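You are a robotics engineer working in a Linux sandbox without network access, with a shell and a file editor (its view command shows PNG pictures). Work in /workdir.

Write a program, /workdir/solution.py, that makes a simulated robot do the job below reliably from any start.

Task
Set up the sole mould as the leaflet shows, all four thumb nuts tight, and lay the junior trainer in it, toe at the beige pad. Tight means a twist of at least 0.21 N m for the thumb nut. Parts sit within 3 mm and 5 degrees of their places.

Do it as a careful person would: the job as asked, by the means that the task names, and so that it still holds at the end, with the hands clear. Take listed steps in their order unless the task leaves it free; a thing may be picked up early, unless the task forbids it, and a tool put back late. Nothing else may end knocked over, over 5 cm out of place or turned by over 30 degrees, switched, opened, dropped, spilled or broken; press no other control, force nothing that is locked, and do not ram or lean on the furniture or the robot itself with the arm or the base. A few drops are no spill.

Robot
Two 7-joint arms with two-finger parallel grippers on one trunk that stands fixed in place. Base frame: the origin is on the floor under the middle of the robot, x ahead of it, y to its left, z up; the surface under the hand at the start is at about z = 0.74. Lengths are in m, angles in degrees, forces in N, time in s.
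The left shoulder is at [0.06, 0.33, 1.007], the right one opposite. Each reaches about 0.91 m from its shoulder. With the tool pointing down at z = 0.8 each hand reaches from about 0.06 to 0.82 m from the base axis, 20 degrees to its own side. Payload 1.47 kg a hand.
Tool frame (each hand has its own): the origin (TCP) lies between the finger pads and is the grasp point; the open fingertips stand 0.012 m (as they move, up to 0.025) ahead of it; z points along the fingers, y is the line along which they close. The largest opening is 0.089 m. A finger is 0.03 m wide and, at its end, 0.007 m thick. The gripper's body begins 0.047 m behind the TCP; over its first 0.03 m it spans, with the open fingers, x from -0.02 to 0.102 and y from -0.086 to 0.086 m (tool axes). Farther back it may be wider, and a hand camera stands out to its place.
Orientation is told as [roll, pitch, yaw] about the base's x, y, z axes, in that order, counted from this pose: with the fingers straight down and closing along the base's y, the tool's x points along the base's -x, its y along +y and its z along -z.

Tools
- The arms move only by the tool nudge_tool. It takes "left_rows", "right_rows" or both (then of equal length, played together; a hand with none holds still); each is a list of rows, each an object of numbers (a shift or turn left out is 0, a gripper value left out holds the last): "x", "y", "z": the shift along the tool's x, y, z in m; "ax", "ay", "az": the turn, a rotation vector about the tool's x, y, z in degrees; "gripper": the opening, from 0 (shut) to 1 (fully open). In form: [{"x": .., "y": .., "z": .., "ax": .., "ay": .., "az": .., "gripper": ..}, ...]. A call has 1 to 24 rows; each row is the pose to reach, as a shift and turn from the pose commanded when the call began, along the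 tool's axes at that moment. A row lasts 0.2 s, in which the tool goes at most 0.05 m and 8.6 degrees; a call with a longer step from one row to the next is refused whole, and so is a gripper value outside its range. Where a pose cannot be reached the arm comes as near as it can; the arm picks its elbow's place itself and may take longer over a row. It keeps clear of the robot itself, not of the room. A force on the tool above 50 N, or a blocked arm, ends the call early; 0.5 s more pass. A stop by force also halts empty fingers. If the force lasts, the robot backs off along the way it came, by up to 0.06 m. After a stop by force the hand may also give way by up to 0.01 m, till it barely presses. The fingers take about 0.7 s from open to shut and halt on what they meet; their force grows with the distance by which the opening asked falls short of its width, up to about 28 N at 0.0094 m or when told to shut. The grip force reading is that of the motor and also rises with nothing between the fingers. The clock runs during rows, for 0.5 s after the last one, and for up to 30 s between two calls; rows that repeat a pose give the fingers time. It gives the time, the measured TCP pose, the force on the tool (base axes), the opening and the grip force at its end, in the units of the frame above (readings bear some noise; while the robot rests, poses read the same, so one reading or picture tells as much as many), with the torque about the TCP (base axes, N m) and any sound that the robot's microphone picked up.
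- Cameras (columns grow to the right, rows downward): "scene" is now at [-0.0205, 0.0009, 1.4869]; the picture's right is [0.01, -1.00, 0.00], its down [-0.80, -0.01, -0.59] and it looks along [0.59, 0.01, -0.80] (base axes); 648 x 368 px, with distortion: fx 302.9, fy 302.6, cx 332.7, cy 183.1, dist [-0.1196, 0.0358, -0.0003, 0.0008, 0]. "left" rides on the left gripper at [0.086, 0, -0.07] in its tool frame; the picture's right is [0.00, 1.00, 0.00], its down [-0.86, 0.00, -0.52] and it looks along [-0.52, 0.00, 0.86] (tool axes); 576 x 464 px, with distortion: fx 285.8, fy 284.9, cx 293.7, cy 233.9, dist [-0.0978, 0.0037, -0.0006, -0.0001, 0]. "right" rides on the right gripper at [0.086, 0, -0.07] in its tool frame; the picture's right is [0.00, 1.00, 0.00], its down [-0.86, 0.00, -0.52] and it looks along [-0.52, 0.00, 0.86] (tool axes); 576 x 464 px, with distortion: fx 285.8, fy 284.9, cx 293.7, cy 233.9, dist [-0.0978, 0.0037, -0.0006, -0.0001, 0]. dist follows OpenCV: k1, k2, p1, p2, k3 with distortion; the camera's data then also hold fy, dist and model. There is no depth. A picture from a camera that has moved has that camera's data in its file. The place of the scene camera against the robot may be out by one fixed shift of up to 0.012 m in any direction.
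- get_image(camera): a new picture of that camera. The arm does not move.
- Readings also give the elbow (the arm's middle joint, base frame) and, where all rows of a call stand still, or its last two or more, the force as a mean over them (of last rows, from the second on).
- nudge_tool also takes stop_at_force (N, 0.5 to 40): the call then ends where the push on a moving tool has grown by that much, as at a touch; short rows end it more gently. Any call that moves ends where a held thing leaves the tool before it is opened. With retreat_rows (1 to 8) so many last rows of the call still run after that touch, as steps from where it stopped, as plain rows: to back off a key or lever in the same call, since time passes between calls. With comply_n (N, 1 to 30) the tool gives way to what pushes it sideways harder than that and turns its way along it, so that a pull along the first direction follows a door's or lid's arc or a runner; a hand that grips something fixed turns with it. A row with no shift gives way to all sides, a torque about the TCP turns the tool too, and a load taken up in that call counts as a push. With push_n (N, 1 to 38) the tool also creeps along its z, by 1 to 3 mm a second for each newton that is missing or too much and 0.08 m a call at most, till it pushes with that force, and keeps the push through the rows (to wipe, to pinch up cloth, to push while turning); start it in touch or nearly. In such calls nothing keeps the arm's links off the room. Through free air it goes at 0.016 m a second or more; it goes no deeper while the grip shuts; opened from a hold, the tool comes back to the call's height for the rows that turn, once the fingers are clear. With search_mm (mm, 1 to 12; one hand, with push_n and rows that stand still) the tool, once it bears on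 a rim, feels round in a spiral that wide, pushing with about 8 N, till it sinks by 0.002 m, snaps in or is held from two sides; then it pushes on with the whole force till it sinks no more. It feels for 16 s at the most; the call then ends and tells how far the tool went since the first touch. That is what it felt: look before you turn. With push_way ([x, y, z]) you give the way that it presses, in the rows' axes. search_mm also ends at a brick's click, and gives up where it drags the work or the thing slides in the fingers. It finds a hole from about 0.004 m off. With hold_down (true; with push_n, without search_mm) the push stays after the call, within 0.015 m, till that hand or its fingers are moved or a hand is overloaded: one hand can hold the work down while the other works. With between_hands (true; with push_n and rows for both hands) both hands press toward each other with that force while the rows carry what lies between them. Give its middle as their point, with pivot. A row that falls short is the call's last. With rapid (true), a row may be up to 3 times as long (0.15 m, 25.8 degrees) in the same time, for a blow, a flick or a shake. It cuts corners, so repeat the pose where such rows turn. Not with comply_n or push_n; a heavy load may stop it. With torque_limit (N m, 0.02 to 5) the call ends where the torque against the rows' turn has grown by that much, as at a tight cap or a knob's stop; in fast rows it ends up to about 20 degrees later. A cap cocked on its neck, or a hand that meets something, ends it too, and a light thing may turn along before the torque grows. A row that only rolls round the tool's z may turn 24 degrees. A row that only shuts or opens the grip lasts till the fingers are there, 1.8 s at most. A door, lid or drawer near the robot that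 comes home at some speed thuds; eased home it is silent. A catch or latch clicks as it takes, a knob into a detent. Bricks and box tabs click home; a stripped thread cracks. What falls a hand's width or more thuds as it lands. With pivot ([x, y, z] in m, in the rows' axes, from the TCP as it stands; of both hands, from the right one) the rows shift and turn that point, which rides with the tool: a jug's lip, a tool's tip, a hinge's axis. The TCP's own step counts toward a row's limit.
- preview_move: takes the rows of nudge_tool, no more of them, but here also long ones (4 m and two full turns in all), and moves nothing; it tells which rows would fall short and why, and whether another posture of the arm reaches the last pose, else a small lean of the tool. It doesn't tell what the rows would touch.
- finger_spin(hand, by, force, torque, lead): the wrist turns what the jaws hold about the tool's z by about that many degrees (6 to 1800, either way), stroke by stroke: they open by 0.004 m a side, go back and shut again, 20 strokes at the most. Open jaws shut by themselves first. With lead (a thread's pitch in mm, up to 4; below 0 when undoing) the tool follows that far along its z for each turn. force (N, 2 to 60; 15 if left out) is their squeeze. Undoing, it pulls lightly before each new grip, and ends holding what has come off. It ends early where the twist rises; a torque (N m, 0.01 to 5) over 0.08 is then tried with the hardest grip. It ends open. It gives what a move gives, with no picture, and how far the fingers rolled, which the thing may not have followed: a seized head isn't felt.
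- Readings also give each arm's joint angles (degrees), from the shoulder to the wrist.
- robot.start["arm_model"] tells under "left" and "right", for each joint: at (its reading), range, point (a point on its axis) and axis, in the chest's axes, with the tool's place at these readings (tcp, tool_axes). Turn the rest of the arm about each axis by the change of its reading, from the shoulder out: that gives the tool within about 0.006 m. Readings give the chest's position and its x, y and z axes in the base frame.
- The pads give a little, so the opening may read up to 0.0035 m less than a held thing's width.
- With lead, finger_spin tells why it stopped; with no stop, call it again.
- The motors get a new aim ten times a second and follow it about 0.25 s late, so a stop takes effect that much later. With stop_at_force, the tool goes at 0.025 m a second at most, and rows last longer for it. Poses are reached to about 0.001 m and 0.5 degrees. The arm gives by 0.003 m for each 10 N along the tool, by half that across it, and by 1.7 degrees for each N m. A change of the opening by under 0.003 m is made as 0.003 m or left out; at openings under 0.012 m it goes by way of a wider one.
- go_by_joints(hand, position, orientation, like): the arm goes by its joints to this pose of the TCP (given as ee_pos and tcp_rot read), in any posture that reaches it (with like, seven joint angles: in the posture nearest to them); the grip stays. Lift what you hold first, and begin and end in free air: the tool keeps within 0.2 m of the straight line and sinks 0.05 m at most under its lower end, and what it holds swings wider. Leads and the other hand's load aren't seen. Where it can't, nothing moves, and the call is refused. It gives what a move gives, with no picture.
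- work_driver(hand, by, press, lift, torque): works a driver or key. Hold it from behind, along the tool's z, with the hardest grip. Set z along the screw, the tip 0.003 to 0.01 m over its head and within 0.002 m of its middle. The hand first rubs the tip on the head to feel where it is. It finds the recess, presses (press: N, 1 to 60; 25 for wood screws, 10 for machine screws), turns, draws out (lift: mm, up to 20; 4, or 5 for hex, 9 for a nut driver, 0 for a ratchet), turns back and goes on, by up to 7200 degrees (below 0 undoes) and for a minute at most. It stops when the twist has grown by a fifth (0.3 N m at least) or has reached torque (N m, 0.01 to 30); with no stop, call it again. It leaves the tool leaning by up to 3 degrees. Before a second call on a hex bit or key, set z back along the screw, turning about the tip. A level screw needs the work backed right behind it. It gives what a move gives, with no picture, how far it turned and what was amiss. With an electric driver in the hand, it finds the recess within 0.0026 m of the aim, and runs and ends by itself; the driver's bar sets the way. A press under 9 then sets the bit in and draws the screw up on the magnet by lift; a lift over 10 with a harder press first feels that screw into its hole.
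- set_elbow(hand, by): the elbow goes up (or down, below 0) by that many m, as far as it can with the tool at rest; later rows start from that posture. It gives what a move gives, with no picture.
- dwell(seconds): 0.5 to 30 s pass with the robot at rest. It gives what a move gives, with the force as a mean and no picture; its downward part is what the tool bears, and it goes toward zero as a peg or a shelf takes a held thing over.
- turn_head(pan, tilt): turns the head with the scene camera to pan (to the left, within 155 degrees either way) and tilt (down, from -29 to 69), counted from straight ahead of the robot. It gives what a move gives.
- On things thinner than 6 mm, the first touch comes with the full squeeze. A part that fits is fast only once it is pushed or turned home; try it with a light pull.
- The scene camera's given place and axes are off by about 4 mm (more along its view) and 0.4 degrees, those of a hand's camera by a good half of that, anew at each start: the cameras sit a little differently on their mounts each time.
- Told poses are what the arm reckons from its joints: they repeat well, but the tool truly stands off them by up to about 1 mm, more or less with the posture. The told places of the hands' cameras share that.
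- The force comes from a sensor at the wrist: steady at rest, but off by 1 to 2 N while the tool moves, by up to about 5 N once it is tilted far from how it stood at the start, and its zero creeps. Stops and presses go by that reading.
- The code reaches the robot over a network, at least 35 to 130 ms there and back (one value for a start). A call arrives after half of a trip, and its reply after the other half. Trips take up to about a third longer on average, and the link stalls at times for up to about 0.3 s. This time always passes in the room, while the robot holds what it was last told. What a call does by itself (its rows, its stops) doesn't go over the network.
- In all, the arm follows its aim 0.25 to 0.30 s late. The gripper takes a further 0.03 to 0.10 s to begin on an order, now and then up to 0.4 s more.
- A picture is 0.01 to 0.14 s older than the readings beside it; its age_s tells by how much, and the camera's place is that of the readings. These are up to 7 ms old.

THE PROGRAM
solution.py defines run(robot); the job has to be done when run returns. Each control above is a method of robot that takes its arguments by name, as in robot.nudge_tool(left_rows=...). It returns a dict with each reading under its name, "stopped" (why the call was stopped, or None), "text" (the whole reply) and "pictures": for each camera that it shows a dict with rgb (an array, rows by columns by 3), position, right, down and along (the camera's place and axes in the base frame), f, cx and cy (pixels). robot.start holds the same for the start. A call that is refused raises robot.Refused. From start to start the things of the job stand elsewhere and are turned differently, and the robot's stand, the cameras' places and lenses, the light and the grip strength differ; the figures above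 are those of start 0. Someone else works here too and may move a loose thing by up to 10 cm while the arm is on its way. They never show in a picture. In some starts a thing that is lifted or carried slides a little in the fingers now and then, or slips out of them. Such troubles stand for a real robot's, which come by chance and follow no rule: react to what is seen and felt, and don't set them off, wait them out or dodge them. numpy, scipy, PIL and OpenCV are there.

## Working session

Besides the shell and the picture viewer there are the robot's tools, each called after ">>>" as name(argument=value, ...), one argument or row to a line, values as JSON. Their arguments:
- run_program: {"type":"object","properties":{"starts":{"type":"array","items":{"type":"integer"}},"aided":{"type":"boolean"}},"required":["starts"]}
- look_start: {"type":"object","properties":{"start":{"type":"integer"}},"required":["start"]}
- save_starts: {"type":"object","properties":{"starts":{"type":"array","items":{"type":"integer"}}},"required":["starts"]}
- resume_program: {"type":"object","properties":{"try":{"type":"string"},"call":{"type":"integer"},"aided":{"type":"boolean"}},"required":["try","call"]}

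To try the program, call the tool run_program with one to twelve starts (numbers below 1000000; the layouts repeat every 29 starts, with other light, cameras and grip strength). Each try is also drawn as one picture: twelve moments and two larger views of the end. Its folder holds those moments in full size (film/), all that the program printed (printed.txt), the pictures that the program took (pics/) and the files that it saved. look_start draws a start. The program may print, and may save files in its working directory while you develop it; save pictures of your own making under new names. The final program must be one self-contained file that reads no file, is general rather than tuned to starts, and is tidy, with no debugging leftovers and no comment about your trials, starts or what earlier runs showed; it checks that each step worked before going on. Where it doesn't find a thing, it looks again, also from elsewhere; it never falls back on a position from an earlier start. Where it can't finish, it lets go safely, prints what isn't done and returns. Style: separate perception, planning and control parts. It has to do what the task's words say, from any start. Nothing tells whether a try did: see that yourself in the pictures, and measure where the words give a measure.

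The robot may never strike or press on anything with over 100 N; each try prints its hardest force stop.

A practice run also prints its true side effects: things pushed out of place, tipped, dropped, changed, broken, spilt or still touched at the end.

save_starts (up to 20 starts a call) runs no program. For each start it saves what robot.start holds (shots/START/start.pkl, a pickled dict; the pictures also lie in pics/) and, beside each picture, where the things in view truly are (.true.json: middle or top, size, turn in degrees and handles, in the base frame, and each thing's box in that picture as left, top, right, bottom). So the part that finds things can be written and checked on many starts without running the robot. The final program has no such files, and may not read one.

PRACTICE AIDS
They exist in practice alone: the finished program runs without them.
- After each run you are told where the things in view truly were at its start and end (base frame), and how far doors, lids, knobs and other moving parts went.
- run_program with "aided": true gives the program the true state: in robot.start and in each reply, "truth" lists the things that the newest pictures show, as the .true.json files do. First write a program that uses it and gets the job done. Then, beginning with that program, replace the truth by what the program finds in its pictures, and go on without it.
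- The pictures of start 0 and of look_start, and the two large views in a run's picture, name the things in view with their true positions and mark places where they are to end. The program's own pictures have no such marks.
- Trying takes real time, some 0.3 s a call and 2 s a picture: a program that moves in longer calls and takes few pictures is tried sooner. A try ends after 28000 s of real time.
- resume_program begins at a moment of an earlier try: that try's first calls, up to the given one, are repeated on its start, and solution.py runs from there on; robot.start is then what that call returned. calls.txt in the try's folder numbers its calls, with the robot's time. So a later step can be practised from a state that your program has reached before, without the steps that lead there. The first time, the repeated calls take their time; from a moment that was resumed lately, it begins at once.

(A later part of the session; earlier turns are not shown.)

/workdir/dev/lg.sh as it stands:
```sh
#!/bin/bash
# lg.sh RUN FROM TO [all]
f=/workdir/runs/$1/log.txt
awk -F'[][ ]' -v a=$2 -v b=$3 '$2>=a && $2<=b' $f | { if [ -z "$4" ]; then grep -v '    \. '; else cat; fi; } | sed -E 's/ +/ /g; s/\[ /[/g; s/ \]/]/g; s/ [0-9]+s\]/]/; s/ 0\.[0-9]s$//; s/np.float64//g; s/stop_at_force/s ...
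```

>>> run_program(
  starts=[20,3,1,12,14,15,16,17],
  aided=true,
)

```text
start 20: the program ran to its end; ended at 1502 s after 802 calls; force stops 0; side effects: none; picture: runs/021_start20/film.png
truly, at the start (base frame, m): brown sole pad middle [0.529, -0.289, 0.745], turned -90.0 degrees; wall block middle [0.744, 0.32, 0.752], turned -135.0 degrees; wall block middle [0.765, 0.207, 0.752], turned -138.0 degrees; wall block middle [0.856, 0.384, 0.752], turned 103.0 degrees; wall block middle [0.85, 0.292, 0.752], turned 115.0 degrees; wall block middle [0.504, 0.517, 0.752], turned 142.0 degrees; wall block middle [0.742, 0.531, 0.752], turned 121.0 degrees; slotted cover middle [0.723, -0.14, 0.744], turned 93.0 degrees; slotted cover middle [0.71, -0.216, 0.744], turned -93.0 degrees; yellow side pad middle [0.471, -0.122, 0.765], turned 70.0 degrees; yellow side pad middle [0.53, -0.196, 0.765], turned -75.0 degrees; grey heel pad middle [0.469, 0.205, 0.761], turned 154.0 degrees; beige toe pad middle [0.671, 0.21, 0.761], turned 92.0 degrees; heel clamp plate middle [0.491, 0.367, 0.755], turned -74.0 degrees; toe clamp plate middle [0.611, 0.413, 0.755], turned -76.0 degrees; junior trainer middle [0.598, -0.47, 0.791], turned 162.0 degrees
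truly, at the end (base frame, m): brown sole pad middle [0.605, 0.01, 0.763], turned -90.0 degrees; wall block middle [0.647, -0.071, 0.77], turned -90.0 degrees; wall block middle [0.647, 0.091, 0.77], turned -90.0 degrees; wall block middle [0.563, 0.09, 0.77], turned -90.0 degrees; wall block middle [0.563, -0.071, 0.77], turned 90.0 degrees; wall block middle [0.605, 0.09, 0.77], turned 90.0 degrees; wall block middle [0.605, -0.071, 0.77], turned 90.0 degrees; slotted cover middle [0.605, -0.072, 0.786], turned 90.0 degrees; slotted cover middle [0.605, 0.091, 0.786], turned -90.0 degrees; yellow side pad middle [0.606, 0.064, 0.783], turned 90.0 degrees; yellow side pad middle [0.605, -0.044, 0.783], turned -90.0 degrees; grey heel pad middle [0.484, 0.009, 0.779], turned -90.0 degrees; beige toe pad middle [0.725, 0.009, 0.779], turned -90.0 degrees; heel clamp plate middle [0.484, 0.01, 0.803], turned -90.0 degrees; toe clamp plate middle [0.727, 0.011, 0.803], turned -90.0 degrees; junior trainer middle [0.604, 0.01, 0.819], turned -90.0 degrees
The mould is set up and the trainer lies in it.
t=1502 calls 802 cpu 36 [(233, 'beige toe pad cannot be put in as it'), (284, 'toe clamp plate cannot be put in as ')]

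start 3: the program ran to its end; ended at 1258 s after 693 calls; force stops 0; side effects: none; picture: runs/021_start3/film.png
truly, at the start (base frame, m): brown sole pad middle [0.485, -0.292, 0.745], turned -87.0 degrees; wall block middle [0.534, 0.478, 0.752], turned 71.0 degrees; wall block middle [0.749, 0.006, 0.752], turned 7.0 degrees; wall block middle [0.689, 0.179, 0.752], turned -46.0 degrees; wall block middle [0.696, 0.449, 0.752], turned -7.0 degrees; wall block middle [0.694, 0.279, 0.752], turned -10.0 degrees; wall block middle [0.778, 0.399, 0.752], turned -141.0 degrees; slotted cover middle [0.624, -0.156, 0.744], turned -81.0 degrees; slotted cover middle [0.676, -0.216, 0.744], turned 91.0 degrees; yellow side pad middle [0.421, -0.153, 0.765], turned -95.0 degrees; yellow side pad middle [0.461, -0.218, 0.765], turned -93.0 degrees; grey heel pad middle [0.412, 0.189, 0.761], turned -102.0 degrees; beige toe pad middle [0.561, 0.209, 0.761], turned -159.0 degrees; heel clamp plate middle [0.4, 0.428, 0.755], turned -92.0 degrees; toe clamp plate middle [0.544, 0.367, 0.755], turned 170.0 degrees; junior trainer middle [0.634, -0.468, 0.791], turned -147.0 degrees
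truly, at the end (base frame, m): brown sole pad middle [0.555, 0.01, 0.763], turned -90.0 degrees; wall block middle [0.597, 0.091, 0.77], turned 90.0 degrees; wall block middle [0.512, 0.09, 0.77], turned 90.0 degrees; wall block middle [0.556, -0.072, 0.77], turned -90.0 degrees; wall block middle [0.555, 0.091, 0.77], turned -90.0 degrees; wall block middle [0.598, -0.071, 0.77], turned -90.0 degrees; wall block middle [0.513, -0.071, 0.77], turned 90.0 degrees; slotted cover middle [0.555, -0.072, 0.786], turned -90.0 degrees; slotted cover middle [0.556, 0.091, 0.786], turned 90.0 degrees; yellow side pad middle [0.556, -0.044, 0.783], turned -90.0 degrees; yellow side pad middle [0.555, 0.064, 0.783], turned -90.0 degrees; grey heel pad middle [0.434, 0.01, 0.779], turned -91.0 degrees; beige toe pad middle [0.676, 0.01, 0.779], turned -90.0 degrees; heel clamp plate middle [0.434, 0.009, 0.803], turned -90.0 degrees; toe clamp plate middle [0.676, 0.009, 0.803], turned -90.0 degrees; junior trainer middle [0.556, 0.011, 0.819], turned -90.0 degrees
The mould is set up and the trainer lies in it.
t=1258 calls 693 cpu 40 [(607, 'junior trainer hangs askew'), (622, 'junior trainer hangs askew'), (637, 'junior trainer hangs askew'), (652, 'junior trainer hangs askew'), (667, 'junior trainer hangs askew')]

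start 1: the program ran to its end; ended at 910 s after 550 calls; force stops 0; side effects: mould heel plate on the floor; picture: runs/021_start1/film.png
truly, at the start (base frame, m): brown sole pad middle [0.483, -0.291, 0.745], turned -93.0 degrees; wall block middle [0.692, 0.318, 0.752], turned 67.0 degrees; wall block middle [0.756, -0.091, 0.752], turned -32.0 degrees; wall block middle [0.743, 0.188, 0.752], turned 126.0 degrees; wall block middle [0.661, 0.481, 0.752], turned 2.0 degrees; wall block middle [0.794, 0.362, 0.752], turned 157.0 degrees; wall block middle [0.674, 0.403, 0.752], turned 47.0 degrees; slotted cover middle [0.631, -0.137, 0.744], turned -91.0 degrees; slotted cover middle [0.655, -0.198, 0.744], turned 89.0 degrees; yellow side pad middle [0.419, -0.143, 0.765], turned -79.0 degrees; yellow side pad middle [0.467, -0.21, 0.765], turned -91.0 degrees; grey heel pad middle [0.443, 0.217, 0.761], turned 93.0 degrees; beige toe pad middle [0.589, 0.211, 0.761], turned -107.0 degrees; heel clamp plate middle [0.395, 0.423, 0.754], turned 83.0 degrees; toe clamp plate middle [0.56, 0.43, 0.753], turned -17.0 degrees; junior trainer middle [0.471, -0.427, 0.791], turned -77.0 degrees
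truly, at the end (base frame, m): brown sole pad middle [0.555, 0.01, 0.763], turned -90.0 degrees; wall block middle [0.555, 0.091, 0.77], turned 90.0 degrees; wall block middle [0.556, -0.072, 0.77], turned 90.0 degrees; wall block middle [0.598, -0.071, 0.77], turned -90.0 degrees; wall block middle [0.757, 0.302, 0.751], turned -92.0 degrees; wall block middle [0.597, 0.091, 0.77], turned 90.0 degrees; slotted cover middle [0.556, 0.091, 0.786], turned -90.0 degrees; slotted cover middle [0.555, -0.07, 0.786], turned 90.0 degrees; yellow side pad middle [0.555, 0.064, 0.783], turned -90.0 degrees; yellow side pad middle [0.555, -0.044, 0.783], turned -90.0 degrees; grey heel pad middle [0.434, 0.011, 0.779], turned -90.0 degrees; beige toe pad middle [0.677, 0.01, 0.779], turned -90.0 degrees; heel clamp plate middle [0.546, 0.014, 0.003], turned 16.0 degrees; toe clamp plate middle [0.676, 0.01, 0.803], turned -90.0 degrees; junior trainer middle [0.471, -0.427, 0.791], turned -77.0 degrees; thumb nut middle [0.654, -0.258, 0.749], turned 43.0 degrees
STUCK no heel clamp plate was found that a hand can take
81, in transfer
    plan = self.close_in(arm, plan, seats)
  File "solution.py", line 1801, in close_in
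    raise Mishap(f"the {thing.shape.name} has been moved")
          ~~~~~~^^^^^^^^^^^^^^^^^^^^^^^^^^^^^^^^^^^^^^^^^^
  File "solution.py", line 2002, in _mi
    if len(_S['mis'])>_MOST or _S['n']>1000: raise _Abort()
                                             ^^^^^^^^^^^^^^
<run_path>._Abort

t=910 calls 550 cpu 72 [(116, 'left arm did not get through (stoppe'), (281, 'slotted cover did not come up'), (401, 'left arm did not get through (stoppe'), (480, 'right arm did not get through (stopp'), (522, 'thumb nut cannot be put in as it is '), (530, 'thumb nut has been moved'), (534, 'thumb nut has been moved'), (538, 'thumb nut has been moved')]

start 12: the program ran to its end; ended at 1018 s after 570 calls; force stops 0; side effects: none; picture: runs/021_start12/film.png
truly, at the start (base frame, m): brown sole pad middle [0.479, -0.205, 0.745], turned -84.0 degrees; wall block middle [0.692, 0.488, 0.752], turned 140.0 degrees; wall block middle [0.836, 0.393, 0.752], turned 51.0 degrees; wall block middle [0.536, 0.594, 0.752], turned -2.0 degrees; wall block middle [0.74, 0.286, 0.752], turned -110.0 degrees; wall block middle [0.754, 0.625, 0.752], turned 56.0 degrees; wall block middle [0.628, 0.574, 0.752], turned -152.0 degrees; slotted cover middle [0.635, -0.054, 0.744], turned -90.0 degrees; slotted cover middle [0.765, 0.068, 0.744], turned -12.0 degrees; yellow side pad middle [0.418, -0.039, 0.765], turned -95.0 degrees; yellow side pad middle [0.435, -0.122, 0.765], turned 85.0 degrees; grey heel pad middle [0.425, 0.297, 0.761], turned -81.0 degrees; beige toe pad middle [0.628, 0.307, 0.761], turned -78.0 degrees; heel clamp plate middle [0.418, 0.473, 0.755], turned 166.0 degrees; toe clamp plate middle [0.563, 0.47, 0.755], turned -90.0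 degrees; junior trainer middle [0.512, -0.349, 0.791], turned 76.0 degrees
truly, at the end (base frame, m): brown sole pad middle [0.555, 0.11, 0.763], turned -90.0 degrees; wall block middle [0.555, 0.029, 0.77], turned 90.0 degrees; wall block middle [0.513, 0.191, 0.77], turned -90.0 degrees; wall block middle [0.555, 0.191, 0.77], turned -90.0 degrees; wall block middle [0.597, 0.191, 0.77], turned -90.0 degrees; wall block middle [0.596, 0.029, 0.77], turned 90.0 degrees; wall block middle [0.512, 0.029, 0.77], turned 90.0 degrees; slotted cover middle [0.556, 0.029, 0.786], turned -90.0 degrees; slotted cover middle [0.765, 0.068, 0.744], turned -12.0 degrees; yellow side pad middle [0.555, 0.164, 0.783], turned -90.0 degrees; yellow side pad middle [0.555, 0.056, 0.783], turned 90.0 degrees; grey heel pad middle [0.434, 0.11, 0.779], turned -90.0 degrees; beige toe pad middle [0.676, 0.111, 0.779], turned -90.0 degrees; heel clamp plate middle [0.434, 0.11, 0.803], turned -90.0 degrees; toe clamp plate middle [0.676, 0.11, 0.803], turned -90.0 degrees; junior trainer middle [0.556, 0.109, 0.819], turned -90.0 degrees
STUCK no slotted cover was found that a hand can take
Not done: slotted cover not in place.
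t=1018 calls 570 cpu 93 [(178, 'fingers did not close on the slotted'), (186, 'fingers did not close on the slotted'), (189, 'e is no room for that grip')]

start 14: the program ran to its end; ended at 976 s after 583 calls; force stops 0; side effects: none; picture: runs/021_start14/film.png
truly, at the start (base frame, m): brown sole pad middle [0.488, -0.284, 0.745], turned -87.0 degrees; wall block middle [0.71, 0.432, 0.752], turned 140.0 degrees; wall block middle [0.679, 0.177, 0.752], turned -98.0 degrees; wall block middle [0.739, 0.161, 0.752], turned -142.0 degrees; wall block middle [0.761, 0.247, 0.752], turned -116.0 degrees; wall block middle [0.777, 0.479, 0.752], turned -97.0 degrees; wall block middle [0.703, 0.329, 0.752], turned -45.0 degrees; slotted cover middle [0.71, -0.149, 0.744], turned 80.0 degrees; slotted cover middle [0.627, -0.21, 0.744], turned -90.0 degrees; yellow side pad middle [0.446, -0.148, 0.765], turned -99.0 degrees; yellow side pad middle [0.422, -0.205, 0.765], turned -90.0 degrees; grey heel pad middle [0.405, 0.188, 0.761], turned -116.0 degrees; beige toe pad middle [0.582, 0.244, 0.761], turned -89.0 degrees; heel clamp plate middle [0.45, 0.356, 0.753], turned -2.0 degrees; toe clamp plate middle [0.577, 0.524, 0.743], turned -3.0 degrees; junior trainer middle [0.522, -0.424, 0.791], turned -67.0 degrees
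truly, at the end (base frame, m): brown sole pad middle [0.555, 0.01, 0.763], turned -90.0 degrees; wall block middle [0.556, -0.071, 0.77], turned 90.0 degrees; wall block middle [0.555, 0.091, 0.77], turned -90.0 degrees; wall block middle [0.513, -0.072, 0.77], turned -90.0 degrees; wall block middle [0.597, 0.091, 0.77], turned -90.0 degrees; wall block middle [0.597, -0.071, 0.77], turned -90.0 degrees; slotted cover middle [0.555, 0.091, 0.786], turned 90.0 degrees; slotted cover middle [0.555, -0.071, 0.786], turned -90.0 degrees; yellow side pad middle [0.555, -0.044, 0.783], turned -90.0 degrees; yellow side pad middle [0.556, 0.064, 0.783], turned -90.0 degrees; grey heel pad middle [0.433, 0.01, 0.779], turned -90.0 degrees; beige toe pad middle [0.677, 0.01, 0.779], turned -90.0 degrees; heel clamp plate middle [0.435, 0.01, 0.803], turned -90.0 degrees; toe clamp plate middle [0.677, 0.01, 0.803], turned -90.0 degrees; junior trainer middle [0.556, 0.011, 0.819], turned -90.0 degrees; thumb nut middle [0.407, 0.04, 0.815], turned -84.0 degrees
The mould is set up and the trainer lies in it.
t=976 calls 583 cpu 34 []

start 15: the program ran to its end; ended at 1188 s after 617 calls; force stops 0; side effects: none; picture: runs/021_start15/film.png
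truly, at the start (base frame, m): brown sole pad middle [0.469, -0.313, 0.745], turned -95.0 degrees; wall block middle [0.656, 0.207, 0.752], turned -39.0 degrees; wall block middle [0.796, 0.397, 0.752], turned 173.0 degrees; wall block middle [0.778, 0.161, 0.752], turned 20.0 degrees; wall block middle [0.643, 0.152, 0.752], turned 100.0 degrees; wall block middle [0.702, 0.43, 0.752], turned 6.0 degrees; wall block middle [0.593, 0.469, 0.752], turned 23.0 degrees; slotted cover middle [0.678, -0.158, 0.744], turned -91.0 degrees; slotted cover middle [0.627, -0.21, 0.744], turned -90.0 degrees; yellow side pad middle [0.427, -0.129, 0.765], turned 66.0 degrees; yellow side pad middle [0.44, -0.228, 0.765], turned -92.0 degrees; grey heel pad middle [0.408, 0.206, 0.761], turned -90.0 degrees; beige toe pad middle [0.533, 0.215, 0.761], turned -96.0 degrees; heel clamp plate middle [0.444, 0.431, 0.752], turned -110.0 degrees; toe clamp plate middle [0.569, 0.358, 0.755], turned -93.0 degrees; junior trainer middle [0.603, -0.485, 0.791], turned -112.0 degrees
truly, at the end (base frame, m): brown sole pad middle [0.555, 0.01, 0.763], turned -90.0 degrees; wall block middle [0.555, -0.071, 0.77], turned -90.0 degrees; wall block middle [0.513, 0.091, 0.77], turned 90.0 degrees; wall block middle [0.597, -0.071, 0.77], turned 90.0 degrees; wall block middle [0.555, 0.09, 0.77], turned 90.0 degrees; wall block middle [0.596, 0.091, 0.77], turned -90.0 degrees; wall block middle [0.513, -0.071, 0.77], turned -90.0 degrees; slotted cover middle [0.555, -0.071, 0.786], turned -90.0 degrees; slotted cover middle [0.556, 0.091, 0.786], turned -90.0 degrees; yellow side pad middle [0.555, 0.064, 0.783], turned 90.0 degrees; yellow side pad middle [0.555, -0.045, 0.783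], turned -90.0 degrees; grey heel pad middle [0.434, 0.01, 0.779], turned -90.0 degrees; beige toe pad middle [0.676, 0.009, 0.779], turned -90.0 degrees; heel clamp plate middle [0.434, 0.01, 0.803], turned -90.0 degrees; toe clamp plate middle [0.677, 0.009, 0.803], turned -90.0 degrees; junior trainer middle [0.554, 0.009, 0.819], turned -90.0 degrees
The mould is set up and the trainer lies in it.
t=1188 calls 617 cpu 37 []

start 16: the program ran to its end; ended at 1203 s after 678 calls; force stops 0; side effects: none; picture: runs/021_start16/film.png
truly, at the start (base frame, m): brown sole pad middle [0.48, -0.24, 0.745], turned -92.0 degrees; wall block middle [0.769, 0.073, 0.752], turned 161.0 degrees; wall block middle [0.85, 0.389, 0.752], turned 101.0 degrees; wall block middle [0.733, 0.453, 0.752], turned 41.0 degrees; wall block middle [0.42, 0.522, 0.752], turned -50.0 degrees; wall block middle [0.742, 0.213, 0.752], turned 54.0 degrees; wall block middle [0.729, 0.51, 0.752], turned -18.0 degrees; slotted cover middle [0.651, -0.108, 0.744], turned -93.0 degrees; slotted cover middle [0.631, -0.163, 0.744], turned -93.0 degrees; yellow side pad middle [0.468, -0.096, 0.765], turned -90.0 degrees; yellow side pad middle [0.415, -0.162, 0.765], turned -77.0 degrees; grey heel pad middle [0.413, 0.244, 0.761], turned -43.0 degrees; beige toe pad middle [0.613, 0.273, 0.761], turned 9.0 degrees; heel clamp plate middle [0.424, 0.4, 0.755], turned -88.0 degrees; toe clamp plate middle [0.605, 0.454, 0.755], turned 136.0 degrees; junior trainer middle [0.465, -0.425, 0.791], turned 175.0 degrees
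truly, at the end (base frame, m): brown sole pad middle [0.555, 0.06, 0.763], turned -90.0 degrees; wall block middle [0.514, 0.14, 0.77], turned 90.0 degrees; wall block middle [0.513, -0.022, 0.77], turned 90.0 degrees; wall block middle [0.598, -0.022, 0.77], turned 90.0 degrees; wall block middle [0.556, 0.141, 0.77], turned -90.0 degrees; wall block middle [0.598, 0.141, 0.77], turned 90.0 degrees; wall block middle [0.554, -0.022, 0.77], turned -90.0 degrees; slotted cover middle [0.555, -0.021, 0.786], turned -91.0 degrees; slotted cover middle [0.555, 0.141, 0.786], turned -90.0 degrees; yellow side pad middle [0.555, 0.006, 0.783], turned -90.0 degrees; yellow side pad middle [0.555, 0.114, 0.783], turned -90.0 degrees; grey heel pad middle [0.434, 0.059, 0.779], turned -90.0 degrees; beige toe pad middle [0.676, 0.059, 0.779], turned -90.0 degrees; heel clamp plate middle [0.434, 0.06, 0.803], turned -90.0 degrees; toe clamp plate middle [0.676, 0.06, 0.803], turned -90.0 degrees; junior trainer middle [0.556, 0.059, 0.819], turned -90.0 degrees
The mould is set up and the trainer lies in it.
t=1203 calls 678 cpu 47 [(59, 'sole pad did not come up'), (318, 'left arm did not get through (stoppe'), (646, 'right arm did not get through (stopp')]

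start 17: the program ran to its end; ended at 1237 s after 646 calls; force stops 0; side effects: none; picture: runs/021_start17/film.png
truly, at the start (base frame, m): brown sole pad middle [0.473, -0.311, 0.745], turned -89.0 degrees; wall block middle [0.685, 0.509, 0.752], turned -43.0 degrees; wall block middle [0.846, 0.405, 0.752], turned 47.0 degrees; wall block middle [0.78, 0.042, 0.752], turned -172.0 degrees; wall block middle [0.72, 0.236, 0.752], turned 54.0 degrees; wall block middle [0.705, 0.173, 0.752], turned -81.0 degrees; wall block middle [0.744, 0.43, 0.752], turned 18.0 degrees; slotted cover middle [0.656, -0.146, 0.744], turned -102.0 degrees; slotted cover middle [0.631, -0.212, 0.744], turned -90.0 degrees; yellow side pad middle [0.47, -0.152, 0.765], turned -89.0 degrees; yellow side pad middle [0.446, -0.219, 0.765], turned -87.0 degrees; grey heel pad middle [0.464, 0.235, 0.761], turned -92.0 degrees; beige toe pad middle [0.595, 0.196, 0.761], turned -86.0 degrees; heel clamp plate middle [0.441, 0.528, 0.743], turned -37.0 degrees; toe clamp plate middle [0.625, 0.383, 0.751], turned 0.0 degrees; junior trainer middle [0.471, -0.46, 0.791], turned 90.0 degrees
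truly, at the end (base frame, m): brown sole pad middle [0.555, 0.01, 0.763], turned -90.0 degrees; wall block middle [0.554, -0.072, 0.77], turned -90.0 degrees; wall block middle [0.597, -0.071, 0.77], turned 90.0 degrees; wall block middle [0.514, 0.091, 0.77], turned 90.0 degrees; wall block middle [0.596, 0.091, 0.77], turned 90.0 degrees; wall block middle [0.555, 0.091, 0.77], turned -90.0 degrees; wall block middle [0.513, -0.071, 0.77], turned -90.0 degrees; slotted cover middle [0.556, 0.091, 0.786], turned -90.0 degrees; slotted cover middle [0.556, -0.07, 0.786], turned -90.0 degrees; yellow side pad middle [0.555, -0.043, 0.783], turned -90.0 degrees; yellow side pad middle [0.555, 0.064, 0.783], turned -90.0 degrees; grey heel pad middle [0.434, 0.01, 0.779], turned -90.0 degrees; beige toe pad middle [0.677, 0.009, 0.779], turned -90.0 degrees; heel clamp plate middle [0.434, 0.01, 0.803], turned -90.0 degrees; toe clamp plate middle [0.677, 0.011, 0.803], turned -90.0 degrees; junior trainer middle [0.556, 0.011, 0.819], turned -89.0 degrees
The mould is set up and the trainer lies in it.
t=1237 calls 646 cpu 41 [(624, 'junior trainer has been moved')]
```

```bash
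cd /workdir/dev; W=230 ./lg.sh 021_start1 108 135 all | sed -E 's/ j \[[^]]*\]//' | grep -v "\. go_by"; echo ......; W=230 ./lg.sh 021_start1 394 410 all | sed -E 's/ j \[[^]]*\]//'
```

```text
[108] . l 15 [785.1 341.2 858.7] F [-0.3, -0.1, -0.2] T [0.03, -0.04, -0.01] w 0.0372 0.0 
[109] check wall block d [1.37 -0.13 0.01] [0.01 -0. -0.44] sup 1.00 vs truth [0.07 0.08 -0.01] -0.4 tilt 0
[110] . l 6 [792.9 357. 801.4] F [-0.4, -0.3, -0.2] T [0.06, -0.06, 0.01] w 0.0372 0.0 
[111] check wall block d [-0.18 -0.35 0.02] [-0.01 0.01 0.23] sup 1.00 vs truth [-0.11 -0.27 0.01] -0.1 tilt 0
[112] . l 1 [792.8 356.3 800.8] F [-0.1, -0.4, -0.6] T [0.08, -0.02, 0.01] w 0.0372 0.1 
[113] . l 6 {'saf': 4.5} [792. 356.8 780.4] F [-0.3, -0.2, -0.3] T [0.05, -0.05, 0.0] w 0.0372 0.0 
[114] . l 1 [792.1 356.8 780.6] F [-0.1, 0.0, -0.1] T [0.03, -0.06, 0.0] w 0.0219 26.6 
[115] . l 4 [791.8 356.5 821.] F [-0.2, -0.3, -1.9] T [0.06, -0.03, 0.02] w 0.0219 27.1 
[116] . l 14 [755.4 309. 855.9] F [0.1, -0.2, -0.6] T [0.06, 0.01, 0.02] w 0.0 20.1 STOP stopped in row 4 (left hand): the held thing left the tool; the commanded pose is now the measured one 
[116] MISHAP the left arm did not get through (stopped in row 4 (left hand): the held thing left the tool; the commanded pose is now the measured one)
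[117] . l 1 [755.4 309. 856.] F [0.0, -0.3, -0.6] T [0.07, -0.02, 0.02] w 0.0 19.9 
[118] . l 1 [755.4 309. 856.] F [-0.1, -0.3, -0.4] T [0.06, -0.03, 0.01] w 0.0279 0.1 
[119] . l 4 [755.2 308.8 900.4] F [0.1, 0.0, -0.7] T [0.02, 0.01, 0.01] w 0.0279 0.1 
[120] rest wall block NONE goal vs truth [0.79 10.8 76.18] 58.0 tilt 90
[121] . l 12 [692.5 314.2 996.] F [-0.3, 0.2, -1.0] T [-0.01, -0.08, 0.0] w 0.0888 0.1 
[123] . l 14 [746.7 346.5 984.3] F [-0.1, -0.1, -0.2] T [0.01, -0.01, 0.02] w 0.0888 0.0 
[125] . l 23 [744.6 279.4 984.1] F [-0.4, -0.5, -0.4] T [0.07, -0.06, 0.01] w 0.0888 0.1 
[126] ABOUT wall block sup 0.16 shown 1.00 d [0.4 0.57 -7.72] [4.69 0.01 -0.83] vs truth [1.26 10.4 68.55] 57.3 tilt 90
[127] . l 14 [692.8 314.5 920.2] F [-0.4, 0.3, -0.6] T [-0.05, -0.09, 0.01] w 0.0888 0.0 
[128] take_in [] missing {'wall block': 1}
[129] . l 14 [746.2 347.6 908.7] F [-0.2, -0.1, -0.6] T [0.01, -0.04, 0.02] w 0.0888 0.0 
[130] take_in [] missing {'wall block': 1}
[131] . l 23 [744.9 279.9 909.7] F [-0.3, -0.5, 0.0] T [0.09, -0.05, 0.01] w 0.0888 0.1 
[132] take_in [] missing {'wall block': 1}
[133] . l 13 [597.2 558.5 1030.5] F [-0.2, -0.6, -0.1] T [0.1, -0.04, 0.01] w 0.0888 0.2 
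[134] take_in [] missing {'wall block': 1}
[135] . l 9 [598. 358.5 1029.7] F [-0.1, -0.6, -0.2] T [0.1, -0.02, 0.01] w 0.0888 0.1 
......
[394] check heel clamp plate d [0.01 -1.46 0.58] [-0.95 0.55 -0.12] sup 0.99 vs truth [0.45 -1.32 -0.66] 0.3 tilt 10
[395] . l 6 [418.9 422.5 787.1] F [-0.4, -0.2, 0.0] T [0.04, -0.04, 0.0] w 0.0708 0.1 
[396] check heel clamp plate d [0.09 0.3 0.65] [0.46 -0.17 0.16] sup 0.99 vs truth [0.53 -1.04 -0.] 0.4 tilt 10
[397] . l 1 [418.8 422.4 787.2] F [-0.3, -0.6, 0.1] T [0.11, -0.03, 0.01] w 0.0708 0.1 
[398] . l 4 {'saf': 4.5} [418. 422.8 772.2] F [-0.1, -0.1, 0.3] T [0.03, 0.0, 0.0] w 0.0708 0.0 
[399] . l 1 [419. 423.2 773.3] F [-0.6, -0.2, 2.8] T [0.01, 0.0, 0.02] w 0.0561 26.6 
[400] . l 4 [418.1 422.8 812.6] F [-0.4, -0.3, -3.4] T [0.05, -0.09, 0.0] w 0.0561 26.5 
[401] . l 24 [415.3 252.7 848.6] F [-0.1, -0.4, 0.1] T [0.06, 0.01, -0.01] w 0.0 21.5 STOP stopped in row 13 (left hand): the held thing left the tool; the commanded pose is now the measured one 
[401] MISHAP the left arm did not get through (stopped in row 13 (left hand): the held thing left the tool; the commanded pose is now the measured one)
[402] . l 1 [415.6 252.6 848.7] F [-0.1, 0.1, 0.3] T [0.0, 0.01, -0.01] w 0.0 21.3 SOUND {'heard': 'thud, thud'}
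[403] . l 1 [415.6 252.6 848.7] F [-0.1, -0.1, 0.1] T [0.04, 0.01, 0.0] w 0.0612 0.1 
[404] . l 4 [415.4 253. 894.1] F [-0.2, -0.5, 0.0] T [0.08, -0.02, 0.0] w 0.0612 0.0 
[405] rest heel clamp plate NONE goal vs truth [-134.82 259.47 824.16] -6.5 tilt 180
[406] . l 8 [346.9 283.4 1004.3] F [-0.1, 0.1, -0.6] T [0.0, -0.03, -0.01] w 0.0888 0.0 
[408] . l 14 [404.9 308.7 993.3] F [0.0, -0.3, 0.1] T [0.05, 0.01, 0.01] w 0.0888 0.0 
[410] . l 23 [394.6 241.3 992.8] F [0.2, -0.5, 0.1] T [0.09, 0.04, 0.0] w 0.0888 0.1 
```

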